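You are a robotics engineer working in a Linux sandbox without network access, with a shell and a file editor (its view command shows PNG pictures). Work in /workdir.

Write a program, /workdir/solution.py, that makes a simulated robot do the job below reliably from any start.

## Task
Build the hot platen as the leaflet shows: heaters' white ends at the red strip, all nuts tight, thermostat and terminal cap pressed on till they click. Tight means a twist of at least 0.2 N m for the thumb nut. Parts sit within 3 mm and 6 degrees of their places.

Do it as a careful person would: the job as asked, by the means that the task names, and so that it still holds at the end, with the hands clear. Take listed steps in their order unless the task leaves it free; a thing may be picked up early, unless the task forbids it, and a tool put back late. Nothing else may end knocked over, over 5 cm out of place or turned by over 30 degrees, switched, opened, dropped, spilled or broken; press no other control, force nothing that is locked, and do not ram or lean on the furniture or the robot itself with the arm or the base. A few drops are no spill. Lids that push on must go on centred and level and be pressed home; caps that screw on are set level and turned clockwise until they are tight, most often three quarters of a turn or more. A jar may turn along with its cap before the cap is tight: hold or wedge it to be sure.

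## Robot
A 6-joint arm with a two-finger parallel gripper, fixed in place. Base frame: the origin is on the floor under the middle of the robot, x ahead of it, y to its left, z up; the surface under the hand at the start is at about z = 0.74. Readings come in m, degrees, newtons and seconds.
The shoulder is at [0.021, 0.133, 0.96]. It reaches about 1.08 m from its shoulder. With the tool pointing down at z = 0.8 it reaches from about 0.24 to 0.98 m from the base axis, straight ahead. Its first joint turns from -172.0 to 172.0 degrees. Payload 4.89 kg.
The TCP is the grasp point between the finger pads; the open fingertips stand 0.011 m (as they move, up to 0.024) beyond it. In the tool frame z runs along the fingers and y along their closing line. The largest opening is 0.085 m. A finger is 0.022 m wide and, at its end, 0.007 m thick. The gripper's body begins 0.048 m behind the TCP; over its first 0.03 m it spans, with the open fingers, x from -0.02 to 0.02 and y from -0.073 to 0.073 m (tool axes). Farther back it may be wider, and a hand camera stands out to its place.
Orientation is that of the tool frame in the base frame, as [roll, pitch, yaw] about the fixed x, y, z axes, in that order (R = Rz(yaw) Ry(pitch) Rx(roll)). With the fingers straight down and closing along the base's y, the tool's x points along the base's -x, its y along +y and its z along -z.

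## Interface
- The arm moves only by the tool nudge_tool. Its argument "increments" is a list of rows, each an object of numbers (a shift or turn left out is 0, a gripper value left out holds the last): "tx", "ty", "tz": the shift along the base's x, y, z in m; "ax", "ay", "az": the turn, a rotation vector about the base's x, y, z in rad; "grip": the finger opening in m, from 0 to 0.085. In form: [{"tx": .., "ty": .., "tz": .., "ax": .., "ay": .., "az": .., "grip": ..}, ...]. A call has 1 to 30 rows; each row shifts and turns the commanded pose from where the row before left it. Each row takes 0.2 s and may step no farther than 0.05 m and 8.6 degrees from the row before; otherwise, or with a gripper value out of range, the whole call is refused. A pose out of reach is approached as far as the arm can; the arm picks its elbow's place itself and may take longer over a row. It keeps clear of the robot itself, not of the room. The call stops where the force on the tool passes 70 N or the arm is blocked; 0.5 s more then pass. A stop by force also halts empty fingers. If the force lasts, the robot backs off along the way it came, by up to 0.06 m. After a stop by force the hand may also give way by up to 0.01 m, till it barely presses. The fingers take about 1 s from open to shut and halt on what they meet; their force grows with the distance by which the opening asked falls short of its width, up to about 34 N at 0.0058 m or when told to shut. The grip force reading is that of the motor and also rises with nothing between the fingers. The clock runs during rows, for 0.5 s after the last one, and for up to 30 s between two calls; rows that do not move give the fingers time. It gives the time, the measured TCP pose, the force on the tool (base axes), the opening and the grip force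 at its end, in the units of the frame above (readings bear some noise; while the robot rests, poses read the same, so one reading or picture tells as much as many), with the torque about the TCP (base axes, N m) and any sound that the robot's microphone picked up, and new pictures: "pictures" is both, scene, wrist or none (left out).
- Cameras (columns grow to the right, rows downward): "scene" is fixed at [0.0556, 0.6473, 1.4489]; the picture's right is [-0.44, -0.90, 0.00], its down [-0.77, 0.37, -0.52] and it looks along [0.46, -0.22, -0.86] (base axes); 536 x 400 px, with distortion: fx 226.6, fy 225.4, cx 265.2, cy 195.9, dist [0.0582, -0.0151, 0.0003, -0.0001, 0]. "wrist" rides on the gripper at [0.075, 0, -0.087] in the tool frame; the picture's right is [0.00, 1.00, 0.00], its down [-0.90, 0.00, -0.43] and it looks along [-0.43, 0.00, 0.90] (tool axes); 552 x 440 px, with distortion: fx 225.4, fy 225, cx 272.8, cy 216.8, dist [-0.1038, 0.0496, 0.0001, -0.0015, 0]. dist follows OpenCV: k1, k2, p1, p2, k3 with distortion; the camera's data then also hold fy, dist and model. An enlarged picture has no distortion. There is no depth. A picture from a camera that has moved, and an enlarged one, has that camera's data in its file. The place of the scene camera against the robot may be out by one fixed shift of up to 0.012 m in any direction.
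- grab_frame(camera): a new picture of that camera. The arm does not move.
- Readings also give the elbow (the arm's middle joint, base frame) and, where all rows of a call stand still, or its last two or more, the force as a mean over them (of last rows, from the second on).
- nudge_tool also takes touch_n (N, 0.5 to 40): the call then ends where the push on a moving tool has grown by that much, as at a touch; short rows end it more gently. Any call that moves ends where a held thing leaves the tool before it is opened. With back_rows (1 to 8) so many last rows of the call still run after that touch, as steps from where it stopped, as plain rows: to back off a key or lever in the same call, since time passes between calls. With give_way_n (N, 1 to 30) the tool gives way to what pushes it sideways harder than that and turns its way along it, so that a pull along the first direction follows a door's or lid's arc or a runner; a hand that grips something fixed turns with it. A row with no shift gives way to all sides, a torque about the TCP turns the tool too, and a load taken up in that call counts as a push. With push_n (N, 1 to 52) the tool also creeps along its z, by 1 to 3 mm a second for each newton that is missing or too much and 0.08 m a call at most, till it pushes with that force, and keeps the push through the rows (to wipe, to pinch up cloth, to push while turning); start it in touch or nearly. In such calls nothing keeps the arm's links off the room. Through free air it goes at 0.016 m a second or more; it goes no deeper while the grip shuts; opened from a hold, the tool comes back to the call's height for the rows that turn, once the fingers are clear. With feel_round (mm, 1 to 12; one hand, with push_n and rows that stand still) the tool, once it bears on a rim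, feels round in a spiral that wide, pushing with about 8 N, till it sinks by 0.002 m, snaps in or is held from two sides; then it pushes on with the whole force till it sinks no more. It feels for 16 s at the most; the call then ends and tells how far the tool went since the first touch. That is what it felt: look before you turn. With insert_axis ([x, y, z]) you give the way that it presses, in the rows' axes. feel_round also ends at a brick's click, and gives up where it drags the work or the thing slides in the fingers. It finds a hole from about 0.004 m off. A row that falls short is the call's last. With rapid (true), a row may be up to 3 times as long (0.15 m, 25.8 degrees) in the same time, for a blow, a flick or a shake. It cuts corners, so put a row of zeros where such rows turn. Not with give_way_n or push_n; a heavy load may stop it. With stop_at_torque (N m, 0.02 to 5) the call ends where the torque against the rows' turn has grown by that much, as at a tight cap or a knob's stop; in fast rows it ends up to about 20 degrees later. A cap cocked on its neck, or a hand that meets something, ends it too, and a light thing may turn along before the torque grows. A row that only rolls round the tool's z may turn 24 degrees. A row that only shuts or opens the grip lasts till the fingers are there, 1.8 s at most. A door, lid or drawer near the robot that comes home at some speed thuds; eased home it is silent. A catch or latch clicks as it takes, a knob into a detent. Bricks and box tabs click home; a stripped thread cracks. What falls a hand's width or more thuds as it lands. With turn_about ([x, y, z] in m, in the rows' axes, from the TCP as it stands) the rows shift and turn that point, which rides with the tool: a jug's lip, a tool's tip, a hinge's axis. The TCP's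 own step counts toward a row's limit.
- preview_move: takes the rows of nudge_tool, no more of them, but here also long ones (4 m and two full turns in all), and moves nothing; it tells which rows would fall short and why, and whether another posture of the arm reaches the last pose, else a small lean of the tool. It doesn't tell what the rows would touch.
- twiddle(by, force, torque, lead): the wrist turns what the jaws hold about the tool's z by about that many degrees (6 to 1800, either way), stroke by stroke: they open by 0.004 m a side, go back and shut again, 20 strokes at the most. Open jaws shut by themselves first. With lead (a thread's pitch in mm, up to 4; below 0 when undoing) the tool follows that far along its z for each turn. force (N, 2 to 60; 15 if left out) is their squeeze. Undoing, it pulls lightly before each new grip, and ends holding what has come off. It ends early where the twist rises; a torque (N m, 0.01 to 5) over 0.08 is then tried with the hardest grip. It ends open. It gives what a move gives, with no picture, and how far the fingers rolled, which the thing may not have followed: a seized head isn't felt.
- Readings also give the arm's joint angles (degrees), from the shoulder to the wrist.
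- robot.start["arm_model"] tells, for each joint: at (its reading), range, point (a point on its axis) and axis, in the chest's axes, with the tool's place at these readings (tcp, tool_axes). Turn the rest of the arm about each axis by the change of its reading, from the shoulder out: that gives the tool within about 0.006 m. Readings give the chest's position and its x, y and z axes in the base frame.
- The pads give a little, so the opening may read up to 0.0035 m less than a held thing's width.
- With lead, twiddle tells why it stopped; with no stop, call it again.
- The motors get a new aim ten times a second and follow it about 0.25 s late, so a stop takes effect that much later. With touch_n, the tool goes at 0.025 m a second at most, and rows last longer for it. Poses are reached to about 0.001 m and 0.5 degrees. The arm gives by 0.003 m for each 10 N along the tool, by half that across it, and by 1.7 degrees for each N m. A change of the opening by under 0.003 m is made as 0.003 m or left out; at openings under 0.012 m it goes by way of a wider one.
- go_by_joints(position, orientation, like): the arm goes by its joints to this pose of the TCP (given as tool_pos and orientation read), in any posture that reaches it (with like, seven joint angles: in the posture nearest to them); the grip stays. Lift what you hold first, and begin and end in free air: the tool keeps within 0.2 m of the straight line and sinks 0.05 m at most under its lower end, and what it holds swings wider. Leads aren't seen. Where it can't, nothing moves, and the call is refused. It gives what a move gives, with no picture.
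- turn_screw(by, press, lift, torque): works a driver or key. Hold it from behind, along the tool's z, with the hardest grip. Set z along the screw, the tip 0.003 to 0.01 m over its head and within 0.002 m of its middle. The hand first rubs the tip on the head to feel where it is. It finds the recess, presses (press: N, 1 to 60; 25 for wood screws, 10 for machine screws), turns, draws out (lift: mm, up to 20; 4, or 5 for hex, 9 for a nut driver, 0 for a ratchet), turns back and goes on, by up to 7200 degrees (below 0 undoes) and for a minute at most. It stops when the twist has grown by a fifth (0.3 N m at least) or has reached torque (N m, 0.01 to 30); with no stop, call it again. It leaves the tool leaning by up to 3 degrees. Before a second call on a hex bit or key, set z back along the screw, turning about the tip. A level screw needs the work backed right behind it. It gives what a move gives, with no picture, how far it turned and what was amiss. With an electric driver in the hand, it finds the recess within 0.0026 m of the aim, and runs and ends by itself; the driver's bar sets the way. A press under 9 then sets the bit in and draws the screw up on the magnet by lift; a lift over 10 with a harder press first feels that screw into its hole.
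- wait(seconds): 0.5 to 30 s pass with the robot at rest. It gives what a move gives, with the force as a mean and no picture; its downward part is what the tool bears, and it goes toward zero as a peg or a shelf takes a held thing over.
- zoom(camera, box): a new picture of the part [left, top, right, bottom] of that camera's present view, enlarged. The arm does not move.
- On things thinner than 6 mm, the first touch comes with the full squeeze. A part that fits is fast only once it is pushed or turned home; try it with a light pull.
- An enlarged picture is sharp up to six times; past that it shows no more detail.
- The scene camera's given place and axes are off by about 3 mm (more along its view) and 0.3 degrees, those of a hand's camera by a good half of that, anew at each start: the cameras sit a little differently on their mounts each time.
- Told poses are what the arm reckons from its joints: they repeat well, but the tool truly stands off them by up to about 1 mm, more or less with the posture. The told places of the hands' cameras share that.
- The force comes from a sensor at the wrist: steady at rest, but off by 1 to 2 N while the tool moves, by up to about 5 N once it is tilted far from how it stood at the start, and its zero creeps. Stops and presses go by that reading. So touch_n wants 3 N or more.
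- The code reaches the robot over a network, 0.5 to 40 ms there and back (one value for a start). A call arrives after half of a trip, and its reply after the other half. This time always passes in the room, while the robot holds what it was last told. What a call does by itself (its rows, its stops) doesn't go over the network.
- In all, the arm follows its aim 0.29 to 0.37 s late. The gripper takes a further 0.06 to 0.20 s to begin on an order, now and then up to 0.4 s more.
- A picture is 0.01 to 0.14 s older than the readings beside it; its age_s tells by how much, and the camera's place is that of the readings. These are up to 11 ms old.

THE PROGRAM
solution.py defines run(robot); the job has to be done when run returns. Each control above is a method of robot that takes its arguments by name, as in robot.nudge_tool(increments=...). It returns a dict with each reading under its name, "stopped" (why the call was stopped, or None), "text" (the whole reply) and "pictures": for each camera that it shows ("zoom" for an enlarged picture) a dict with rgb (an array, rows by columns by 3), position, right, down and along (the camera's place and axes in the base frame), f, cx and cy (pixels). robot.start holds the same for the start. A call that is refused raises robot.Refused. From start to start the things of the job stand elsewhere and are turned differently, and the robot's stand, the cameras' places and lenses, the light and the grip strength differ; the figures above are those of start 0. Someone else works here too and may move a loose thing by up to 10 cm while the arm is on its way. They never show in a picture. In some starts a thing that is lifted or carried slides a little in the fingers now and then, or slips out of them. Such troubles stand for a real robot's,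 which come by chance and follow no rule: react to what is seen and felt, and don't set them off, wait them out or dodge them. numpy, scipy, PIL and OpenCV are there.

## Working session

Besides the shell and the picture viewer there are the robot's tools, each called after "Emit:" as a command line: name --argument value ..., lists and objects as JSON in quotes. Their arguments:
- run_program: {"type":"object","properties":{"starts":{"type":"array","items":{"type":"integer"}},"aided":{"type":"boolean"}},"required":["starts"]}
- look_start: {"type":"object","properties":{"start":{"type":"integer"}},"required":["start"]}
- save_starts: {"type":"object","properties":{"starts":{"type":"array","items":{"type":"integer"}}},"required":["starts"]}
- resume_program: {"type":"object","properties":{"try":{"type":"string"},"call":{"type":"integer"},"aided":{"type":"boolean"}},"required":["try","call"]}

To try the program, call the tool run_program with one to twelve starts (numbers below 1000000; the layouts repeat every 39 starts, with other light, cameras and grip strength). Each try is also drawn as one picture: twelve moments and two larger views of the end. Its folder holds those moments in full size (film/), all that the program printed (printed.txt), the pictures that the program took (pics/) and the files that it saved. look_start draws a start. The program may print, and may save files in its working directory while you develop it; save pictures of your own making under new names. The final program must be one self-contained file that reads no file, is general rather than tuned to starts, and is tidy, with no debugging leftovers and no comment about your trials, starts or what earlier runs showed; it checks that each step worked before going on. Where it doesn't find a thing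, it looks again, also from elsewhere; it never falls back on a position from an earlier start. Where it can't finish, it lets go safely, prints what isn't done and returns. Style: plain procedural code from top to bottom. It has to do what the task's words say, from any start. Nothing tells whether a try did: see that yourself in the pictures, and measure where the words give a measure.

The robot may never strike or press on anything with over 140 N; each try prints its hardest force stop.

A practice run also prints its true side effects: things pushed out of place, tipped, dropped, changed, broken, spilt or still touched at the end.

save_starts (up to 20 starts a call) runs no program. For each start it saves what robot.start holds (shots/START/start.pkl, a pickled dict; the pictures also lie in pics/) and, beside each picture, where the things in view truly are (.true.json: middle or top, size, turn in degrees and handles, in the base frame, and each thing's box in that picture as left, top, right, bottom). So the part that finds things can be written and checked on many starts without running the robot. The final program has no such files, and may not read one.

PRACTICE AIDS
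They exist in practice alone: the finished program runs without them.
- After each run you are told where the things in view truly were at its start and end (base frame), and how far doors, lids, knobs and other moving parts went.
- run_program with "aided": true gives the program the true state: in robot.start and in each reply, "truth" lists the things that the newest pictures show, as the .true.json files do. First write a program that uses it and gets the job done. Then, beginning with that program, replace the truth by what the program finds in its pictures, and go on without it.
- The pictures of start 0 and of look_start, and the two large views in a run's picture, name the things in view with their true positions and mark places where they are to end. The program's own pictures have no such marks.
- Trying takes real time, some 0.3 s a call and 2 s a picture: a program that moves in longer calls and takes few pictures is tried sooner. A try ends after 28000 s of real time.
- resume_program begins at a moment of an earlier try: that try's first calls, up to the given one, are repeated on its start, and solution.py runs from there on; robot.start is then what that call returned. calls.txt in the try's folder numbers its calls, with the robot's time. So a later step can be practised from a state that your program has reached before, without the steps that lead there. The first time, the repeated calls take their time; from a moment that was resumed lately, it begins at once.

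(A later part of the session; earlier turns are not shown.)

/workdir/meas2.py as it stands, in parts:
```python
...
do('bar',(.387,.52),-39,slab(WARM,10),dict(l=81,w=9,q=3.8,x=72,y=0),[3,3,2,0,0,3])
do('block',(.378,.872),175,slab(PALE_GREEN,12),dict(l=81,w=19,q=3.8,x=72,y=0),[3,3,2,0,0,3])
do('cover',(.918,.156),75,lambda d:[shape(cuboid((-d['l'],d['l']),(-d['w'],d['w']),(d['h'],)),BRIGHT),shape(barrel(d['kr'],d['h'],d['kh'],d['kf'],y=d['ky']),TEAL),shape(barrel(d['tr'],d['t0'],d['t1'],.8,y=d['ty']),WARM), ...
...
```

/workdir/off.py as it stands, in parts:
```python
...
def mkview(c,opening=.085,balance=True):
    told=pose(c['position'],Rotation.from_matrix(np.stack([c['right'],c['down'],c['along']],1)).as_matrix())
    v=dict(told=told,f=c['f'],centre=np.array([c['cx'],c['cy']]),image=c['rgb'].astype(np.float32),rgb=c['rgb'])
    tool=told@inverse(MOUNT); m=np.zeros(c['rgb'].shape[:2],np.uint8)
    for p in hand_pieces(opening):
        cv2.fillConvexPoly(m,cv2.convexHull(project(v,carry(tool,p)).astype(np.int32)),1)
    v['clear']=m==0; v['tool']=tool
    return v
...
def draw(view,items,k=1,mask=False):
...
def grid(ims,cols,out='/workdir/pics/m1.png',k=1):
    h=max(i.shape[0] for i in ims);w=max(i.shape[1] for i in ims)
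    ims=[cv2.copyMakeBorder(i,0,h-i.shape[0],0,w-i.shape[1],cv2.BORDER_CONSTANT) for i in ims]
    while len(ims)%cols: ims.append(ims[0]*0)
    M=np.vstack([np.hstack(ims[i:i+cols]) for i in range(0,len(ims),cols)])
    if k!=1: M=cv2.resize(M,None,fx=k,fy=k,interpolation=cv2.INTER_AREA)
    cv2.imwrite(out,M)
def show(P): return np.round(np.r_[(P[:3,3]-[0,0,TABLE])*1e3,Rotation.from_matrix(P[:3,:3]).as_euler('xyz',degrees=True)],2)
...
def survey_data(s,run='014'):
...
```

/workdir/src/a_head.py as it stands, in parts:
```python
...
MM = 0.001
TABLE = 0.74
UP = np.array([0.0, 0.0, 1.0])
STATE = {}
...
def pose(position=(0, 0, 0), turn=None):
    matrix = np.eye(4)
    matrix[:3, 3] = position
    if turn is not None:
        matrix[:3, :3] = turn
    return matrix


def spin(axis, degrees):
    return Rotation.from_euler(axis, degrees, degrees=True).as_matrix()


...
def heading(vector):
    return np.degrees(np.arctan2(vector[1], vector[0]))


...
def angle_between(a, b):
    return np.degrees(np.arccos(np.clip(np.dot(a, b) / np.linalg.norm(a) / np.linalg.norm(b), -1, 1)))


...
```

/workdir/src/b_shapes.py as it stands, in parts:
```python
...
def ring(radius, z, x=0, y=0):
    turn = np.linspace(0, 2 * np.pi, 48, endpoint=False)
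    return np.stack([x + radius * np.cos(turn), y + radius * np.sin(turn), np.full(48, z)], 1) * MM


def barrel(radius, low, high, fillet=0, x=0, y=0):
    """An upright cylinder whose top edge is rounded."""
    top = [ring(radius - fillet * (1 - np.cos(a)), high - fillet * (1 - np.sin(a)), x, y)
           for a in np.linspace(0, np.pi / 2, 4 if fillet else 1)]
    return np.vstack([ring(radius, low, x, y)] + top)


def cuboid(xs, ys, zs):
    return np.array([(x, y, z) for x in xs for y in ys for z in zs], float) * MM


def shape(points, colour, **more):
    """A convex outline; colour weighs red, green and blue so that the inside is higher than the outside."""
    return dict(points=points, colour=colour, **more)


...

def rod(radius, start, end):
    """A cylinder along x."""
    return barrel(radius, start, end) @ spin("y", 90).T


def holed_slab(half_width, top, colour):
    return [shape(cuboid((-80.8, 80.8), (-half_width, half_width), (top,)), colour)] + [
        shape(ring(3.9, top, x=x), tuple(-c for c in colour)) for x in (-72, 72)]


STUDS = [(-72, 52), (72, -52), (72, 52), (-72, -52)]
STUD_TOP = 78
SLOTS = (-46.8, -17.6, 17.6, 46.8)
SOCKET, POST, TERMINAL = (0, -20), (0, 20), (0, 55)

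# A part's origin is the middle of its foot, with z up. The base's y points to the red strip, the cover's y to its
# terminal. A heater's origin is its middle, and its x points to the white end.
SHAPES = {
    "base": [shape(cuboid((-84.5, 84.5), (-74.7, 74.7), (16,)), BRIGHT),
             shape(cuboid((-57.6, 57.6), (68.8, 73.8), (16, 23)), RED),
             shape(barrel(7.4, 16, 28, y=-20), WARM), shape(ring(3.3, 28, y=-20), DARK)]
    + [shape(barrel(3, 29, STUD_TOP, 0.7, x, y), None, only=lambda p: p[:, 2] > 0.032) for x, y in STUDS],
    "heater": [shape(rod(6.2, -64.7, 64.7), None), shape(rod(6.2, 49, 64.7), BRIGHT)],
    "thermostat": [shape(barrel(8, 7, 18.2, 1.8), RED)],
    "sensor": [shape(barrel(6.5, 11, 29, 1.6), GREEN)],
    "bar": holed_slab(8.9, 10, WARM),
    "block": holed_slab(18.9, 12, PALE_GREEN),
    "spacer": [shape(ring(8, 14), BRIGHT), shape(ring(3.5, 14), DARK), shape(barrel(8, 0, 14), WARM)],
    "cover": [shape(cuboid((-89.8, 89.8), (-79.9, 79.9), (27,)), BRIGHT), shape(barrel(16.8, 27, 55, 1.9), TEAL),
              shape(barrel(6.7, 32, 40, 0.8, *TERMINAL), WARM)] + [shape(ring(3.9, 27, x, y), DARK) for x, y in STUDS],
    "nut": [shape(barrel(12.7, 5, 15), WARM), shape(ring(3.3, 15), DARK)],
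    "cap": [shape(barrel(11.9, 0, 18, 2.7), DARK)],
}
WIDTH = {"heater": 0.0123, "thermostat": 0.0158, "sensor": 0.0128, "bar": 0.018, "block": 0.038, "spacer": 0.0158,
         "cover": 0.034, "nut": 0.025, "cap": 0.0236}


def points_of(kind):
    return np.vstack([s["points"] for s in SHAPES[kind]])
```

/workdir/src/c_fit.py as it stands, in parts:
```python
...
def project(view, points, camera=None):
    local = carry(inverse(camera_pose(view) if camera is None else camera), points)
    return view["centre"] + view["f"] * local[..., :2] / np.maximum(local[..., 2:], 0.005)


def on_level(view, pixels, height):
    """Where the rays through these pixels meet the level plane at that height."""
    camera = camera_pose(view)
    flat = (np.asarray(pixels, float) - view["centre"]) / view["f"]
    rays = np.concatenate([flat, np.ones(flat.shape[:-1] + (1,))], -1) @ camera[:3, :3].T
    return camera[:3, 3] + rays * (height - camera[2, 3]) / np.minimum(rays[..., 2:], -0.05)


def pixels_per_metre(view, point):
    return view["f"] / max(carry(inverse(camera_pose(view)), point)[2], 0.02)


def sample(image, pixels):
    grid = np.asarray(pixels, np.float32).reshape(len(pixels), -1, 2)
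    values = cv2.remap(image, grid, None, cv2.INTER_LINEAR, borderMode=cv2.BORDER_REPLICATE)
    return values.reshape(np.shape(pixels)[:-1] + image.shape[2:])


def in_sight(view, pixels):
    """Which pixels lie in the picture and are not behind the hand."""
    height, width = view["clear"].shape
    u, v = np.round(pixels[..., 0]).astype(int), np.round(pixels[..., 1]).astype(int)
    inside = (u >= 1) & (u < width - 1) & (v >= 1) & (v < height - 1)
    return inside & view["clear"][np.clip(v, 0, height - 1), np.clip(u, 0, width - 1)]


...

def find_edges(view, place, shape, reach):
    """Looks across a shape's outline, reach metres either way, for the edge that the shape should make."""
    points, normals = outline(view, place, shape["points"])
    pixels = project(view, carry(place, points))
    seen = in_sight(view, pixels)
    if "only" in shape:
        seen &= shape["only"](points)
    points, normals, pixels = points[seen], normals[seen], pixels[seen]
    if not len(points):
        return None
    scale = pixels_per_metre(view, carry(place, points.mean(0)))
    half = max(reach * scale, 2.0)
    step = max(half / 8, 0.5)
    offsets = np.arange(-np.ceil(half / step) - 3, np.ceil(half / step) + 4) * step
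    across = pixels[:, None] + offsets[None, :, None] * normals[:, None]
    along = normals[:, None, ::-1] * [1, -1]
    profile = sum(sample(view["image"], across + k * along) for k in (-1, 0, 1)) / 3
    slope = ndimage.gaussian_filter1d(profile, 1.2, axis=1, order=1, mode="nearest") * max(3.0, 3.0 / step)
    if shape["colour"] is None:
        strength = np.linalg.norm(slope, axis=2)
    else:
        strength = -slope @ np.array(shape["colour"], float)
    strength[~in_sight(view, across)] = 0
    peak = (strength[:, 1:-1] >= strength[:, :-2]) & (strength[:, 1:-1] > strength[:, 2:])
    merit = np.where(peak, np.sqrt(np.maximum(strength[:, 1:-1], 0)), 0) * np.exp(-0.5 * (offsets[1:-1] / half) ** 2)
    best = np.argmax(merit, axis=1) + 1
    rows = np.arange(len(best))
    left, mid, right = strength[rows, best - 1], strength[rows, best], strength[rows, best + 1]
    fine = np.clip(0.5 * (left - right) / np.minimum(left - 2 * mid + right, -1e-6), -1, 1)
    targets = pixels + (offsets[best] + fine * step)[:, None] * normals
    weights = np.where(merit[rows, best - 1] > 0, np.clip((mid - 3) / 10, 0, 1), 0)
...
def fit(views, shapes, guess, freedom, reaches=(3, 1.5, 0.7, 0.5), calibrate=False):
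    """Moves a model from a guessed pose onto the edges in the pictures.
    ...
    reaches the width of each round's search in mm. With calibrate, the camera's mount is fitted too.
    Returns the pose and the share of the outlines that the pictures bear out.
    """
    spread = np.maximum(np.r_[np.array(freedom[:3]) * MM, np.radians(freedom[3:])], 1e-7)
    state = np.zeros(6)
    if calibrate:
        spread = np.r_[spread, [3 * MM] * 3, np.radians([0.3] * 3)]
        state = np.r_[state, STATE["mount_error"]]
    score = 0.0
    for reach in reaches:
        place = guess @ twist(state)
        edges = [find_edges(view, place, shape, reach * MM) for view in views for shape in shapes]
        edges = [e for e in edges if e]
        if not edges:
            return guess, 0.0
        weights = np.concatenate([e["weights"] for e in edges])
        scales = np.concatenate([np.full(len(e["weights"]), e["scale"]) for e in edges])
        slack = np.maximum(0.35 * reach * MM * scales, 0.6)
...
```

View /workdir/pics/m1.png

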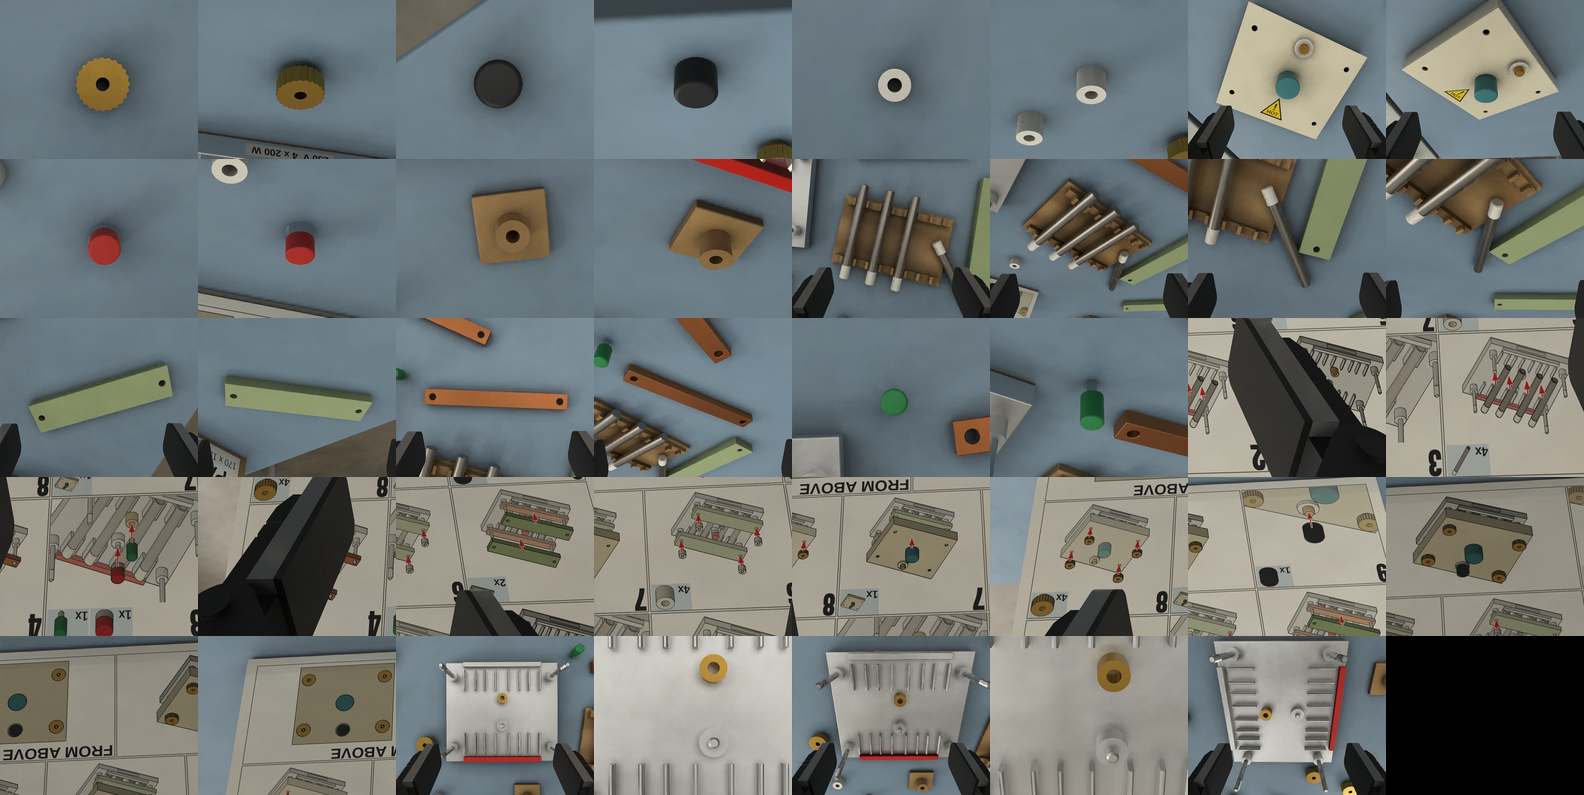

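```bash
cd /workdir && python3 - <<'E'
import re
s=open('src/b_shapes.py').read()
head=s[:s.index('def shape(')]
new=head+'''def rod(radius, start, end):
    """A cylinder along x."""
    return barrel(radius, start, end) @ spin("y", 90).T


STANDING, LYING, UPSIDE_DOWN = (0, 50), (50, 130), (130, 181)
BRIGHT, DARK = (0.7, 0.3, 0), (-0.5, -0.5, 0)
RED, WARM, GREEN, PALE_GREEN, TEAL = (1, -0.5, -0.5), (1, 0, -1), (-0.5, 1, -0.5), (0, 1, -1), (-1, 0.5, 0.5)


def shape(points, colour, tilts=(0, 181), above=-1):
    """A convex outline that shows at these tilts of its part and above that height.

    colour weighs red, green and blue so that the inside is higher than the outside; None takes any edge.
    """
    return {"points": points, "colour": colour, "tilts": tilts, "above": above * MM}


def holed_slab(half_width, top, colour):
    holes = [shape(ring(3.9, top, x=x), tuple(-c for c in colour), STANDING) for x in (-72, 72)]
    return holes + [shape(cuboid((-80.8, 80.8), (-half_width, half_width), (top,)), colour, STANDING),
                    shape(cuboid((-80.8, 80.8), (half_width,), (0, top)), colour, LYING)]


def moved_up(shapes, height):
    return [dict(s, points=s["points"] + UP * height * MM) for s in shapes]


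STUDS = [(-72, 52), (72, -52), (72, 52), (-72, -52)]
SOCKET, POST, TERMINAL = (0, -20), (0, 20), (0, 55)

# A part's origin is the middle of its foot, with z up. The base's y points to the red strip, the cover's y to its
# terminal. A heater's origin is its middle, and its x points to the white end.
SHAPES = {
    "base": [shape(cuboid((-84.5, 84.5), (-74.7, 74.7), (16,)), BRIGHT),
             shape(cuboid((-57.6, 57.6), (68.8, 73.8), (16, 23)), RED),
             shape(barrel(7.4, 16, 28, 0, *SOCKET), WARM), shape(ring(3.3, 28, *SOCKET), DARK)]
    + [shape(barrel(3, 29, 78, 0.7, x, y), None, above=32) for x, y in STUDS],
    "heater": [shape(rod(6.2, -64.7, 64.7), None, above=-9), shape(rod(6.2, 49, 64.7), BRIGHT, above=-9)],
    "thermostat": [shape(barrel(8, 7, 18.2, 1.8), RED), shape(barrel(7, 0, 7), None, (50, 181))],
    "sensor": [shape(barrel(6.5, 11, 29, 1.6), GREEN), shape(barrel(3, 0, 11), None, (50, 181))],
    "bar": holed_slab(8.9, 10, WARM),
    "block": holed_slab(18.9, 12, PALE_GREEN),
    "spacer": [shape(ring(8, 14), BRIGHT, STANDING), shape(ring(3.5, 14), DARK, STANDING),
               shape(barrel(8, 0, 14), WARM)],
    "cover": [shape(cuboid((-89.8, 89.8), (-79.9, 79.9), (27,)), BRIGHT), shape(barrel(16.8, 27, 55, 1.9), TEAL),
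              shape(barrel(6.7, 32, 40, 0.8, *TERMINAL), WARM)] + [shape(ring(3.9, 27, x, y), DARK) for x, y in STUDS],
    "nut": [shape(barrel(12.7, 5, 15), WARM), shape(ring(3.3, 15), DARK, STANDING),
            shape(ring(3.3, 0), DARK, UPSIDE_DOWN), shape(barrel(7, 0, 5), None, (50, 181))],
    "cap": [shape(barrel(11.9, 0, 18, 2.7), DARK)],
}
ROUND = ("thermostat", "sensor", "spacer", "nut", "cap")
LONG = ("heater", "bar", "block")

# The patch by which a part is spotted: its colour against the table's (logs of red/green and blue/green), how far
# that may be off, its middle on the part, and its half length and half width.
PATCHES = {
    "base": ((1.15, -0.18), 0.55, (0, 71.3, 20), (57, 3)),
    "heater": ((0.18, -0.15), 0.12, (0, 0, 0), (63, 5)),
    "thermostat": ((1.05, -0.17), 0.55, (0, 0, 13), (7, 7)),
    "sensor": ((-0.5, -0.52), 0.4, (0, 0, 20), (6, 6)),
    "bar": ((0.6, -0.6), 0.17, (0, 0, 5), (79, 8)),
    "block": ((0.06, -0.39), 0.15, (0, 0, 6), (79, 18)),
    "spacer": ((0.15, -0.12), 0.11, (0, 0, 7), (7, 7)),
    "cover": ((-0.37, -0.07), 0.2, (0, 0, 43), (16, 16)),
    "nut": ((0.37, -0.85), 0.25, (0, 0, 10), (11, 11)),
    "cap": ((0.15, -0.09), 0.2, (0, 0, 9), (11, 11)),
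}


def points_of(kind):
    return np.vstack([s["points"] for s in SHAPES[kind]])


def patch_middle(kind):
    return np.array(PATCHES[kind][2]) * MM


def tilt_of(place):
    return angle_between(place[:3, 2], UP)


def finger_reach(opening):
    """How far the fingertips stand beyond the TCP."""
    return np.interp(opening, [0, 0.016, 0.03, 0.04, 0.05, 0.07, 0.085], [24.2, 24.4, 24, 22.9, 21.3, 16.5, 11.1]) * MM


def hand_pieces(opening):
    """Convex pieces that cover the fingers, their links and the gripper's body, in the tool frame."""
    half, tip = opening / 2 / MM, finger_reach(opening) / MM
    pieces = [cuboid((-20, 20), (-45, 45), (-75, -47))]
    for side in (np.array([1, 1, 1]), np.array([1, -1, 1])):
        pieces.append(cuboid((-11, 11), (half + 0.3, half + 7.5), (tip - 38, tip)) * side)
        pieces.append(np.vstack([cuboid((-8, 8), (half + 5, half + 12), (tip - 3,)),
                                 cuboid((-8, 8), (half + 5, half + 17), (tip - 15, tip - 40))]) * side)
        pieces.append(np.vstack([cuboid((-19, 19), (half + 2, half + 19), (tip - 32,)),
                                 cuboid((-19, 19), (min(half + 2, 8), half + 40), (-47,))]) * side)
    return pieces


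'''
open('src/b_shapes.py','w').write(new)
s=open('src/c_fit.py').read()
s=s.replace('''    seen = in_sight(view, pixels)
    if "only" in shape:
        seen &= shape["only"](points)
''','''    seen = in_sight(view, pixels) & (points[:, 2] > shape["above"])
''')
s=s.replace('''    score = 0.0
    for reach''','''    shapes = [s for s in shapes if s["tilts"][0] <= tilt_of(guess) < s["tilts"][1]]
    score = 0.0
    for reach''')
open('src/c_fit.py','w').write(s)
E
cat > src/e_find.py <<'E'
# ---------------------------------------------------------------- spotting parts

CELL = 0.002


def log_colours(image):
    """Logs of red/green, blue/green and green."""
    logs = np.log(image + 8)
    return np.stack([logs[..., 0] - logs[..., 1], logs[..., 2] - logs[..., 1], logs[..., 1]], -1)


def bluest_colour(view):
    colours = log_colours(cv2.blur(view["image"], (5, 5)))[view["clear"]]
    blue = colours[:, 1] - colours[:, 0]
    return np.median(colours[(blue > np.percentile(blue, 75)) & (colours[:, 2] > np.log(60))], axis=0)


def grid_round(point, half):
    steps = np.arange(-half, half, CELL)
    return np.stack(np.meshgrid(point[0] + steps, point[1] + steps, [TABLE + 0.008]), -1)[:, :, 0]


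def top_view(view, point, half=0.2):
    """The picture laid on the table round a point, in colours against the table's."""
    spots = grid_round(point, half)
    pixels = project(view, spots)
    smooth = cv2.GaussianBlur(view["image"], (0, 0), 0.4 * CELL * pixels_per_metre(view, point))
    colours = log_colours(sample(smooth, pixels))
    tint = colours[..., :2] - STATE["table_tint"]
    seen = in_sight(view, pixels)
    bare = seen & (np.linalg.norm(tint, axis=2) < 0.09)
    shade = colours[..., 2] - np.median(colours[..., 2][bare if bare.sum() > 200 else ...])
    return {"view": view, "spots": spots, "tint": tint, "shade": shade, "seen": seen, "bare": bare & (shade > -0.6)}


def likeness(kind, tint, shade=0):
    colour, tolerance = PATCHES[kind][:2]
    alike = np.clip(2.5 - 2 * np.linalg.norm(tint - colour, axis=-1) / tolerance, 0, 1)
    if kind == "cap":
        return alike * np.clip(-4 * shade - 1.6, 0, 1)
    return alike


def stencil(half_length, half_width, angle, gap, band):
    """An even weight over the cells that lie between gap and gap + band outside a patch (mm, degrees)."""
    size = int((half_length + half_width / 3 + gap + band) * MM / CELL) + 1
    x, y = np.meshgrid(*[np.arange(-size, size + 1) * CELL / MM] * 2)
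    along, across = np.abs(np.tensordot(spin("z", -angle)[:2, :2], [x, y], 1))
    outside = np.maximum(along - half_length, across - half_width)
    if half_length == half_width:
        outside = np.hypot(x, y) - half_width
    cells = ((outside > gap) & (outside <= gap + band)).astype(np.float32)
    return cells / cells.sum()


def patches(top, kind):
    """Places in a top view whose colour and size are a part's, the best first: (strength, spot, heading)."""
    size = PATCHES[kind][3]
    alike = (likeness(kind, top["tint"], top["shade"]) * top["seen"]).astype(np.float32)
    angles = [0] if size[0] == size[1] else np.arange(0, 180, 4)
    answers = []
    for angle in angles:
        inside = cv2.filter2D(alike, -1, np.maximum(stencil(*size, angle, -99, 99), 0), borderType=cv2.BORDER_CONSTANT)
        around = cv2.filter2D(alike, -1, stencil(*size, angle, 5, 7), borderType=cv2.BORDER_CONSTANT)
        answers.append(inside - 1.5 * around)
    best, turns = np.max(answers, axis=0), np.argmax(answers, axis=0)
    found = []
    while best.max() > 0.3 and len(found) < 6:
        cell = np.unravel_index(np.argmax(best), best.shape)
        spot, angle = top["spots"][cell], angles[turns[cell]]
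        found.append((best[cell], spot, angle))
        local = np.abs((top["spots"] - spot) @ spin("z", angle)) / MM
        best[(local[..., 0] < size[0] + 6) & (local[..., 1] < size[1] + 6)] = 0
    return found
E
cat > /tmp/det.py <<'E'
from off import *
import time
np.set_printoptions(precision=2,suppress=True,linewidth=200)
COUNT=dict(base=1,heater=4,thermostat=1,sensor=1,bar=2,block=2,spacer=4,cover=1,nut=4,cap=1)
def centre(v): return on_level(v,np.array(v['image'].shape[1::-1])/2,TABLE)
for s in (0,3,4,10,45,50,56,58,91,96,14,88):
    D,U=survey_data(s); V=[mkview(d['pic']) for d in D]; t=time.time()
    STATE['table_tint']=np.median([bluest_colour(v)[:2] for v in V],0)
    tops=[top_view(v,centre(v),.25) for v in V]; out=[]
    for k in COUNT:
        C=sorted([(a,p,ang,i) for i,top in enumerate(tops) for a,p,ang in patches(top,k)],key=lambda c:-c[0]); M=[]
        for c in C:
            if all(np.linalg.norm(c[1]-m[1])>(.018 if k not in('base','cover') else .05) for m in M): M.append(c)
        T=[np.array(t['centre']) for n,t in U if n==k]
        out.append(k[:3]+':'+','.join('%d%s'%(m[0]*100,'*' if any(np.linalg.norm((m[1]-x)[:2])<(.02 if k!='base' else .1) for x in T) else '') for m in M[:COUNT[k]+2]))
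    print(s,' '.join(out),'%.0fs'%(time.time()-t))
E
PYTHONPATH=$PYTHONPATH:/workdir python3 /tmp/det.py
```

```text
0 bas:100,43,40 hea:96*,96*,96*,94*,87,74* the:99*,76,70 sen:99*,32 bar:96*,88*,42,38 blo:99*,99*,53,40 spa:99*,99*,99*,99*,96,96 cov:86,32 nut:99,99*,99,98,48,39 cap:99*,83,82 14s
3 bas:98,41,41 hea:98*,92*,86*,77*,69*,68 the:99*,73,72 sen:100*,35,31 bar:96*,89*,55,39 blo:99*,99*,67,46 spa:99*,99*,99*,99*,97,89 cov:100* nut:99,99,99,98,44,44 cap:99*,84,81 16s
4 bas:98,41,40 hea:96*,96*,95*,94*,62,57 the:99*,72,71 sen:100* bar:97*,80*,56,38 blo:99*,98*,57,37 spa:99*,99*,99*,99*,99,83 cov:72,30 nut:99,99,99,99,50,43 cap:99*,87,76 12s
10 bas:99,49,40 hea:95*,94*,91*,91*,50,49 the:99*,89,75 sen:99*,31 bar:93*,90*,64,60 blo:99*,93*,71,63 spa:99*,99*,99*,99*,98,97 cov:84,33 nut:99,99,99,99,46,43 cap:99*,87,80 22s
45 bas:100,43,42 hea:97*,96*,96*,95*,84,84* the:99*,68,68 sen:99*,31 bar:94*,93*,79,39 blo:99*,88*,45,38 spa:99*,99*,99*,98*,96,83 cov:100*,30 nut:99*,99*,99,96,70,61 cap:99*,84,77 17s
50 bas:100,42,40 hea:94*,93*,93*,91*,59,58 the:99*,82,68 sen:100* bar:96*,93*,70*,38 blo:99*,90*,40,33 spa:99*,99*,99*,98,97,96* cov:100* nut:99,99,99*,99,72,43 cap:99*,80,74 14s
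56 bas:99,42,42 hea:96*,95*,94*,93*,83,69 the:99*,90,68 sen:99*,31 bar:97*,94*,67,41 blo:99*,99*,52,35 spa:99*,99*,99*,99*,94,90 cov:100*,30 nut:99,99,99,98,50,45 cap:98*,83,74 14s
58 bas:99,42,41 hea:96*,94*,93*,87,80*,79 the:99*,71,69 sen:100*,32,32 bar:97*,94*,45,39 blo:99*,99*,42,41 spa:99*,99*,99*,99*,98,81 cov:100* nut:99,99,98,97,91,39 cap:99*,74,72 14s
91 bas:100,39,39 hea:96*,94*,94*,93*,77*,57 the:99*,70,67 sen:100*,31 bar:95*,94*,53,39 blo:99*,99*,50,35 spa:99*,99*,99*,97*,96,86 cov:98* nut:99,99*,99*,99*,48,42 cap:99*,84,78 18s
96 bas:100,42,42 hea:96*,93*,93*,76*,75,71* the:99*,72,71 sen:100* bar:97*,91*,46,38 blo:99*,85*,54,54 spa:99*,99*,99*,99*,98,95 cov:100*,37,30 nut:99*,99*,98*,97*,52,49 cap:99*,82,81 16s
14 bas:100,42,41 hea:94*,93*,92*,89*,82,76 the:99*,75,73 sen:100* bar:92*,88*,43,39 blo:99*,84,60,53 spa:99*,99*,99*,99,98*,81 cov:70 nut:99,99,99,98,51,44 cap:99*,71,66 12s
88 bas:100,42,40 hea:95*,94*,94*,94*,63,54 the:99*,90,76 sen:100*,32 bar:96*,93*,66,58 blo:99*,90*,69,63 spa:99*,99*,99*,99*,95,92 cov:88 nut:99,99,99,97,51,41 cap:99*,85,77 14s
```

```bash
cd /workdir && python3 - <<'E'
s=open('src/e_find.py').read()
s=s.replace("np.maximum(stencil(*size, angle, -99, 99), 0)","stencil(*size, angle, -20, 20)")
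s+='''

def bare_share(top, spot, kind):
    """How much of a spot's surroundings is bare table; next to none round a drawing on the leaflet."""
    distance = np.linalg.norm(top["spots"] - spot, axis=2)
    inner, outer = (0.02, 0.04) if kind in ROUND else (0.04, 0.13)
    around = (distance > inner) & (distance < outer) & top["seen"]
    return np.sum(top["bare"] & around) / max(around.sum(), 1)


def cover_heading(view, knob):
    """The heading of the cover's x, told by where its brass terminal shows."""
    circle = ring(TERMINAL[1], -5) + knob
    colours = log_colours(sample(cv2.blur(view["image"], (3, 3)), project(view, circle)))
    brass = likeness("nut", colours[:, :2] - STATE["table_tint"])
    return heading(circle[np.argmax(ndimage.uniform_filter1d(brass, 2, mode="wrap"))] - knob) - 90


def identify(views, kind, middle, angle):
    """Tries the ways in which a part can rest with its patch at middle. Returns the best pose and its score."""
    if kind == "cover":
        angle = cover_heading(views[0], middle)
    turns = [spin("z", angle)]
    if kind in ("base", "heater"):
        turns.append(spin("z", angle + 180))
    elif kind in LONG:
        turns.append(spin("xz", [90, angle]))
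    elif kind in ROUND:
        turns += [spin("x", 180)] + [spin("yz", [90, lie]) for lie in range(0, 360, 30)]
    best = None, 0.0
    for number, turn in enumerate(turns):
        sway = 6 if kind == "heater" or number > 1 else 1
        freedom = (4, 4, 4, 15 if number > 1 else 1, sway, 0 if kind in ROUND else 4)
        guess = pose(middle - turn @ patch_middle(kind), turn)
        place, score = fit(views, SHAPES[kind], guess, freedom, (5, 3, 1.5, 0.7) if kind in ROUND else (7, 5, 3, 1.5, 0.7))
        if number and kind not in ("base", "heater"):
            score -= 0.05
        if score > best[1]:
            best = place, score
        if score > 0.92:
            break
    return best
'''
open('src/e_find.py','w').write(s)
E
cat > /tmp/det.py <<'E'
from off import *
import time,sys
np.set_printoptions(precision=2,suppress=True,linewidth=200)
COUNT=dict(base=1,heater=4,thermostat=1,sensor=1,bar=2,block=2,spacer=4,cover=1,nut=4,cap=1)
def centre(v): return on_level(v,np.array(v['image'].shape[1::-1])/2,TABLE)
for s in (0,3,4,10,45,50,56,58,91,96,14,88):
    D,U=survey_data(s); V=[mkview(d['pic']) for d in D]; t=time.time()
    STATE['table_tint']=np.median([bluest_colour(v)[:2] for v in V],0)
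    tops=[top_view(v,centre(v),.25) for v in V]; out=[]
    for k in COUNT:
        C=sorted([(a,p,ang,i) for i,top in enumerate(tops) for a,p,ang in patches(top,k) if bare_share(top,p,k)>.2],key=lambda c:-c[0]); M=[]
        for a,p,ang,i in C:
            mid=on_level(V[i],project(V[i],p),TABLE+(patch_middle(k)[2] or .014))
            if all(np.linalg.norm(mid-m[1])>(.018 if k not in('base','cover') else .05) for m in M if m[2]>.5) and len(M)<COUNT[k]+2:
                P,sc=identify([V[i]],k,mid,ang); M.append((a,mid,sc,bare_share(tops[i],p,k),tilt_of(P) if P is not None else 0))
        T=[np.array(t['centre']) for n,t in U if n==k]
        out.append(k[:3]+':'+','.join('%d%s%s'%(m[2]*100,'*' if any(np.linalg.norm((m[1]-x)[:2])<(.02 if k!='base' else .1) for x in T) else '','L' if m[4]>50 else '') for m in M))
    print(s,' '.join(out),'%.0fs'%(time.time()-t))
E
PYTHONPATH=$PYTHONPATH:/workdir python3 /tmp/det.py
```

```text
0 bas:66,36,34 hea:83*,71*,68*,74*,54,70* the:67*L,31L,36L sen:93* bar:95*,96*,46,56 blo:93*,77*,42,48 spa:81*L,78*L,89*,88*L,25L,23L cov:92* nut:75,83*,85,90,30L cap:100*,21,13L 16s
3 bas:71,26,20 hea:76*,64*,59*,52*,71*,49 the:76*,27L,31L sen:73* bar:100*,100*,64,35 blo:99*,66*,26,33 spa:100*,96*,84*,100*,23L,27L cov:98* nut:96,94,76,93 cap:100*,11L,11L 17s
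4 bas:68,36,38 hea:46*,53*,71*,58*,37,55 the:76*,37L,25L sen:43*,90* bar:95*,100*,57,32 blo:97*,93*,54,34 spa:98*,100*,100*,98*,27L,25L cov:40*,98* nut:87,87,85,75 cap:100*,8L,14L 13s
10 bas:69,44,31 hea:56*,53*,52*,54*,10,48 the:83*,45L,49L sen:76* bar:100*,73*,61,60 blo:97*,100*,32,51 spa:100*,100*,100*,100*,25L,34L cov:99* nut:93,74,75,90 cap:100*,27L,10 23s
45 bas:87,35,34 hea:58*,53*,58*,62*,57,53* the:72*L,28L,32L sen:46*,100* bar:100*,100*,67,36 blo:95*,86*,9,6 spa:88*,88*,100*,99*,21L,24L cov:94* nut:89*,83*,87,74,35L cap:100*,30L,19L 18s
50 bas:65,26,33 hea:54*,54*,60*,50*,48,97 the:67*L,28L,31L sen:60* bar:100*,97*,35,37 blo:79*,86*,9,28 spa:100*,95*,100*,23,33L,21L cov:82* nut:76,72,39*L,92,76* cap:95*,14,28L 16s
56 bas:82,35,30 hea:59*,59*,48*,58*,62*,39 the:63*,27L,33L sen:52*L bar:96*,96*,61,65 blo:95*,91*,39,31 spa:100*,97*,91*,96*,26L,25L cov:92* nut:85,80,76,90 cap:100*,20L,39L 15s
58 bas:85,33,39 hea:49*,55*,50*,63,73*,55* the:73*,41L,42L sen:50*,83* bar:97*,93*,58,32 blo:61*,63*,29,34 spa:95*,98*,95*,100*,21L,20L cov:92* nut:93,72,80,100 cap:100*,15L,40L 15s
91 bas:66,32,31 hea:46*,55*,55*,56*,46*,41 the:66*,28L,27L sen:83* bar:100*,100*,50,33 blo:96*,97*,49,42 spa:94*,95*,95*,96*,17,20L cov:96* nut:82,86*,79*,81* cap:100*,4,6L 19s
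96 bas:72,23,31 hea:93*,51*,52*,63*,47,66 the:73*,35L,32L sen:76* bar:100*,100*,41,37 blo:97*,73*,59,52 spa:98*,100*,100*,100*,28L,31L cov:100*,7 nut:72*,87*,43*,72*,79*,45L cap:100*,6L,17L 18s
14 bas:66,35,27 hea:53*,58*,54*,42*,44,56 the:93*,31L,28L sen:76* bar:93*,93*,59,36 blo:89*,69,60,41 spa:94*,93*,100*,17L,100*,29L cov:14*,9*,27* nut:72,72,69,89 cap:100*,31L,31L 14s
88 bas:67,38,26 hea:46*,58*,69*,69*,74*,33 the:80*,27L,35L sen:76* bar:95*,97*,66,50 blo:92*,87*,33,44 spa:100*,96*,94*,100*,29L,21L cov:97* nut:81,75,74,100 cap:100*,49L,6 16s
```

```bash
cd /workdir
cat > /tmp/d2.py <<'E'
from off import *
def centre(v): return on_level(v,np.array(v['image'].shape[1::-1])/2,TABLE)
ims=[]
for s,k,n in ((14,'cover',3),(14,'heater',2),(91,'heater',2),(96,'nut',1)):
    D,U=survey_data(s); V=[mkview(d['pic']) for d in D]
    STATE['table_tint']=np.median([bluest_colour(v)[:2] for v in V],0)
    tops=[top_view(v,centre(v),.25) for v in V]
    C=sorted([(a,p,ang,i) for i,top in enumerate(tops) for a,p,ang in patches(top,k) if bare_share(top,p,k)>.2],key=lambda c:-c[0])
    if k=='nut': C=C[2:]
    for a,p,ang,i in C[:n]:
        mid=on_level(V[i],project(V[i],p),TABLE+(patch_middle(k)[2] or .014)); P,sc=identify([V[i]],k,mid,ang)
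        print(s,k,round(float(a),2),show(P),round(sc,2)); im=draw(V[i],[(SHAPES[k],P)],2)
        u=project(V[i],P[:3,3])*2; h=300 if k=='cover' else 200
        ims.append(cv2.resize(cv2.getRectSubPix(im,(2*h,2*h),tuple(map(float,u))),(400,400)))
grid(ims,4)
E
PYTHONPATH=$PYTHONPATH:/workdir python3 /tmp/d2.py
```

```text
14 cover 0.71 [ 1.07252e+03 -6.43600e+01 -2.02000e+00 -1.30000e-01 -1.20000e-01
 -1.62610e+02] 0.15
14 cover 0.57 [ 1.05271e+03 -6.04800e+01  1.41000e+00  2.00000e-01 -1.00000e-02
 -8.96300e+01] 0.1
14 cover 0.47 [ 1.0531e+03 -7.1020e+01  4.1900e+00 -4.4000e-01  2.8000e-01  3.5320e+01] 0.28
14 heater 0.95 [ 6.8054e+02  2.7931e+02  1.3960e+01 -2.0000e-02  6.0000e-01  4.1360e+01] 0.53
14 heater 0.93 [ 6.5588e+02  3.0327e+02  1.5420e+01  3.0000e-02 -1.0500e+00  4.1160e+01] 0.58
91 heater 0.96 [ 3.9861e+02  8.3373e+02  1.2870e+01 -1.0000e-02  3.7800e+00  3.9650e+01] 0.46
91 heater 0.94 [4.1339e+02 6.9785e+02 1.4560e+01 4.0000e-02 1.6700e+00 2.7220e+01] 0.55
96 nut 0.99 [ 4.5491e+02  3.1619e+02  7.4000e-01  1.0000e-02 -3.0000e-02 -0.0000e+00] 0.43
```

View /workdir/pics/m1.png

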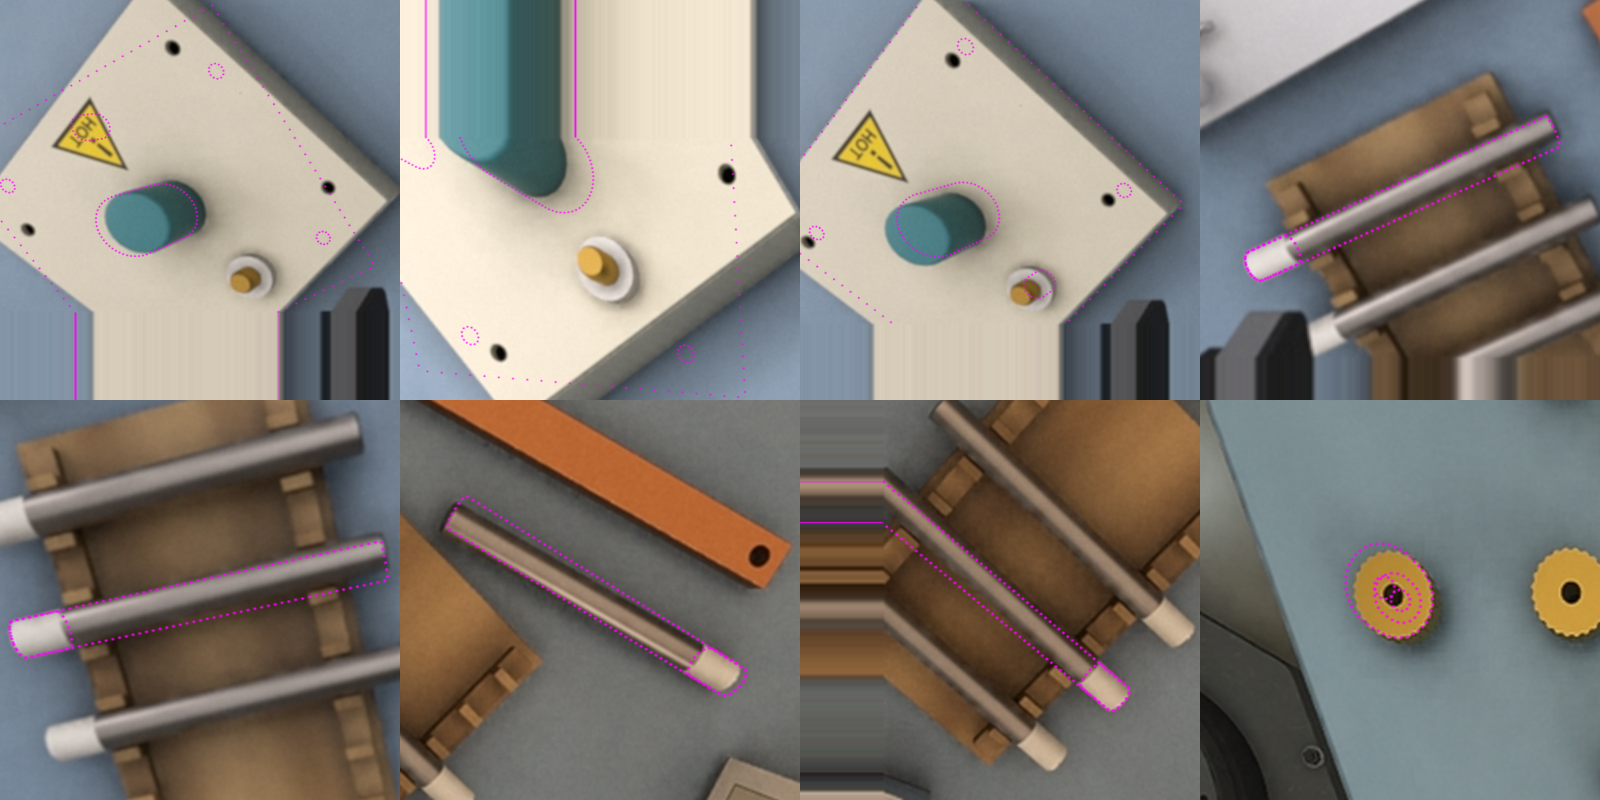

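```bash
cd /workdir && python3 - <<'E'
s=open('src/c_fit.py').read()
s=s.replace('''    slope = ndimage.gaussian_filter1d(profile, 1.2, axis=1, order=1, mode="nearest") * max(3.0, 3.0 / step)
    if shape["colour"] is None:
        strength = np.linalg.norm(slope, axis=2)
    else:
        strength = -slope @ np.array(shape["colour"], float)
''','''    strength = edge_strength(profile, shape["colour"]) * max(3.0, 3.0 / step)
''')
s=s.replace('''def find_edges(''','''def log_colours(image):
    """Logs of red/green, blue/green and green."""
    logs = np.log(image + 8)
    return np.stack([logs[..., 0] - logs[..., 1], logs[..., 2] - logs[..., 1], logs[..., 1]], -1)


def edge_strength(profiles, colour):
    """How much each step along these outward profiles looks like leaving a shape of that colour."""
    def slope(values):
        return ndimage.gaussian_filter1d(values, 1.2, axis=1, order=1, mode="nearest")

    if colour is None:
        return np.linalg.norm(slope(profiles), axis=2)
    if len(colour) == 3:
        return -slope(profiles) @ np.array(colour, float)
    unlike = np.linalg.norm(log_colours(profiles)[..., :2] - STATE["table_tint"] - colour, axis=2)
    strength = 60 * slope(np.minimum(unlike / np.linalg.norm(colour), 1.2))
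    return strength + 0.2 * np.linalg.norm(slope(profiles), axis=2) if colour == STEEL else strength


def find_edges(''')
open('src/c_fit.py','w').write(s)
s=open('src/b_shapes.py').read()
s=s.replace('''BRIGHT, DARK = (0.7, 0.3, 0), (-0.5, -0.5, 0)
RED, WARM, GREEN, PALE_GREEN, TEAL = (1, -0.5, -0.5), (1, 0, -1), (-0.5, 1, -0.5), (0, 1, -1), (-1, 0.5, 0.5)
''','''# Weights of red, green and blue by which the inside of a shape is higher than the outside.
BRIGHT, DARK, WARM, LEAFY = (0.7, 0.3, 0), (-0.5, -0.5, 0), (1, 0, -1), (0, 1, -1)
# Tints: the logs of red/green and blue/green, less those of the table.
RED, GREEN, TEAL, BRASS, YELLOW = (1.1, -0.17), (-0.5, -0.52), (-0.37, -0.07), (0.37, -0.82), (0.2, -1.1)
STEEL, WHITE, COPPER, PALE_GREEN = (0.18, -0.15), (0.15, -0.11), (0.6, -0.6), (0.06, -0.39)
''')
s=s.replace('''    """A convex outline that shows at these tilts of its part and above that height.

    colour weighs red, green and blue so that the inside is higher than the outside; None takes any edge.
    """''','''    """A convex outline that shows at these tilts of its part and above that height; colour None takes any edge."""''')
s=s.replace('rod(6.2, -64.7, 64.7), None','rod(6.2, -64.7, 64.7), STEEL').replace('holed_slab(18.9, 12, PALE_GREEN)','holed_slab(18.9, 12, LEAFY)')
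s=s.replace('barrel(12.7, 5, 15), WARM','barrel(12.7, 5, 15), BRASS').replace('*SOCKET), WARM','*SOCKET), BRASS').replace('*TERMINAL), WARM','*TERMINAL), BRASS')
s=s.replace('''# The patch by which a part is spotted: its colour against the table's (logs of red/green and blue/green), how far
# that may be off, its middle on the part, and its half length and half width.''','''# The patch by which a part is spotted: its tint, how far that may be off, its middle, its half length and width.''')
for a,b in (('(1.15, -0.18)','RED'),('((0.18, -0.15),','(STEEL,'),('(1.05, -0.17)','RED'),('((-0.5, -0.52),','(GREEN,'),('((0.6, -0.6),','(COPPER,'),('((0.06, -0.39),','(PALE_GREEN,'),('(0.15, -0.12)','WHITE'),('((-0.37, -0.07),','(TEAL,'),('(0.37, -0.85)','BRASS'),('(0.15, -0.09)','WHITE')):
    assert a in s,a; s=s.replace(a,b)
open('src/b_shapes.py','w').write(s)
s=open('src/e_find.py').read()
s=s[:s.index('def log_colours')]+s[s.index('def bluest_colour'):]
s=s.replace('''def likeness(kind, tint, shade=0):
    colour, tolerance = PATCHES[kind][:2]
    alike = np.clip(2.5 - 2 * np.linalg.norm(tint - colour, axis=-1) / tolerance, 0, 1)
    if kind == "cap":
        return alike * np.clip(-4 * shade - 1.6, 0, 1)
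    return alike
''','''def likeness(tints, tint, tolerance):
    return np.clip(2.5 - 2 * np.linalg.norm(tints - tint, axis=-1) / tolerance, 0, 1)
''')
s=s.replace('''    size = PATCHES[kind][3]
    alike = (likeness(kind, top["tint"], top["shade"]) * top["seen"]).astype(np.float32)
''','''    tint, tolerance, _, size = PATCHES[kind]
    alike = (likeness(top["tint"], tint, tolerance) * top["seen"]).astype(np.float32)
    if kind == "cap":
        alike *= np.clip(-4 * top["shade"] - 1.6, 0, 1)
''')
s=s.replace('''        found.append((best[cell], spot, angle))
        local = np.abs((top["spots"] - spot) @ spin("z", angle)) / MM
        best[(local[..., 0] < size[0] + 6) & (local[..., 1] < size[1] + 6)] = 0
''','''        local = np.abs((top["spots"] - spot) @ spin("z", angle)) / MM
        near = (local[..., 0] < size[0] + 6) & (local[..., 1] < size[1] + 6)
        if len(angles) == 1:
            spot = np.average(top["spots"][near], axis=0, weights=alike[near])
        found.append((best[cell], spot, angle))
        best[near] = 0
''')
a=s.index('def cover_heading'); b=s.index('def identify')
s=s[:a]+'''def cover_heading(view, knob):
    """The heading of the cover's x, told by its brass terminal and the yellow sign opposite."""
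    smooth = cv2.blur(view["image"], (3, 3))
    support = 0
    for tint, radii, depth in ((BRASS, (49, 55, 61), -6), (YELLOW, (-42, -50, -58), -16)):
        pixels = project(view, np.stack([ring(radius, depth) for radius in radii]) + knob)
        tints = log_colours(sample(smooth, pixels))[..., :2] - STATE["table_tint"]
        support += np.sum(likeness(tints, tint, 0.22) * in_sight(view, pixels), axis=0)
    return heading(ring(1, 0)[np.argmax(ndimage.gaussian_filter1d(support, 1, mode="wrap"))]) - 90


'''+s[b:]
s=s.replace("(5, 3, 1.5, 0.7) if kind in ROUND else (7, 5, 3, 1.5, 0.7))","reaches)").replace('''    best = None, 0.0
''','''    reaches = {"cover": (12, 8, 5), "base": (9, 6), "block": (6,), "bar": (5,)}.get(kind, ()) + (4, 2.5, 1.5, 0.7)
    best = None, 0.0
''')
open('src/e_find.py','w').write(s)
E
sed -i 's/for s in (0,3,4,10,45,50,56,58,91,96,14,88)/for s in (0,4,10,50,56,58,91,96,14)/' /tmp/det.py; PYTHONPATH=$PYTHONPATH:/workdir python3 /tmp/det.py
```

```text
0 bas:64,34,30 hea:71*,63*,59*,60*,67,49* the:76*,28L,28L sen:96* bar:95*,96*,49,56 blo:93*,75*,42,48 spa:81*L,78*L,88*L,89*,25L,27L cov:73* nut:100*,68,86,93,30L cap:100*,15L,27 15s
4 bas:80,32,33 hea:63*,78*,73*,82*,54,47 the:80*,29L,25L sen:46*,87* bar:95*,100*,57,32 blo:97*,93*,54,34 spa:100*,100*,98*,27L,98*,26L cov:73* nut:91,80,82,74 cap:100*,9,16 13s
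10 bas:69,40,28 hea:72*,72*,54*,56*,5,47 the:86*,45L,46L sen:76* bar:100*,73*,61,60 blo:97*,100*,32,51 spa:100*,100*,100*,100*,25L,38L cov:87* nut:91,82,100,93 cap:100*,25L,15L 23s
50 bas:66,30,30 hea:81*,86*,66*,59*,39,92 the:76*,24L,26L sen:63* bar:100*,97*,35,37 blo:79*,86*,9,28 spa:100*,95*,100*,20,33L,20L cov:74* nut:82,86,86*,88 cap:95*,24L,14 15s
56 bas:64,25,23 hea:87*,61*,71*,81*,38,63 the:76*,21L,26L sen:54*L bar:96*,95*,61,64 blo:95*,91*,39,31 spa:91*,100*,96*,96*,26L,22 cov:79* nut:81,91,80,76 cap:100*,28L,44L 15s
58 bas:69,32,18 hea:68*,50*,57*,55,54*,50 the:73*,25L,36L sen:66* bar:97*,93*,58,32 blo:60*,63*,28,34 spa:95*,96*,95*,100*,12L,18 cov:77* nut:95,77,98,100 cap:100*,15L,45 16s
91 bas:73,31,25 hea:61*,73*,76*,70*,54*,28 the:66*,22L,26L sen:76* bar:100*,100*,50,33 blo:96*,97*,49,42 spa:94*,95*,95*,96*,19,24 cov:83* nut:91*,82,92*,81* cap:100*,4,35L 19s
96 bas:74,31,27 hea:63*,60*,56*,64*,35,45 the:73*,25L,24L sen:80* bar:100*,100*,41,37 blo:97*,73*,59,52 spa:100*,100*,100*,98*,27L,31L cov:100* nut:78*,89*,91*,95*,47L cap:100*,7,9L 17s
14 bas:65,33,25 hea:73*,57*,65*,53*,64,53 the:84*,26L,25L sen:76* bar:93*,93*,59,36 blo:89*,69,60,42 spa:97*,93*,100*,18L,100*,29L cov:70* nut:69,68,95,63 cap:100*,35L,31L 13s
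```

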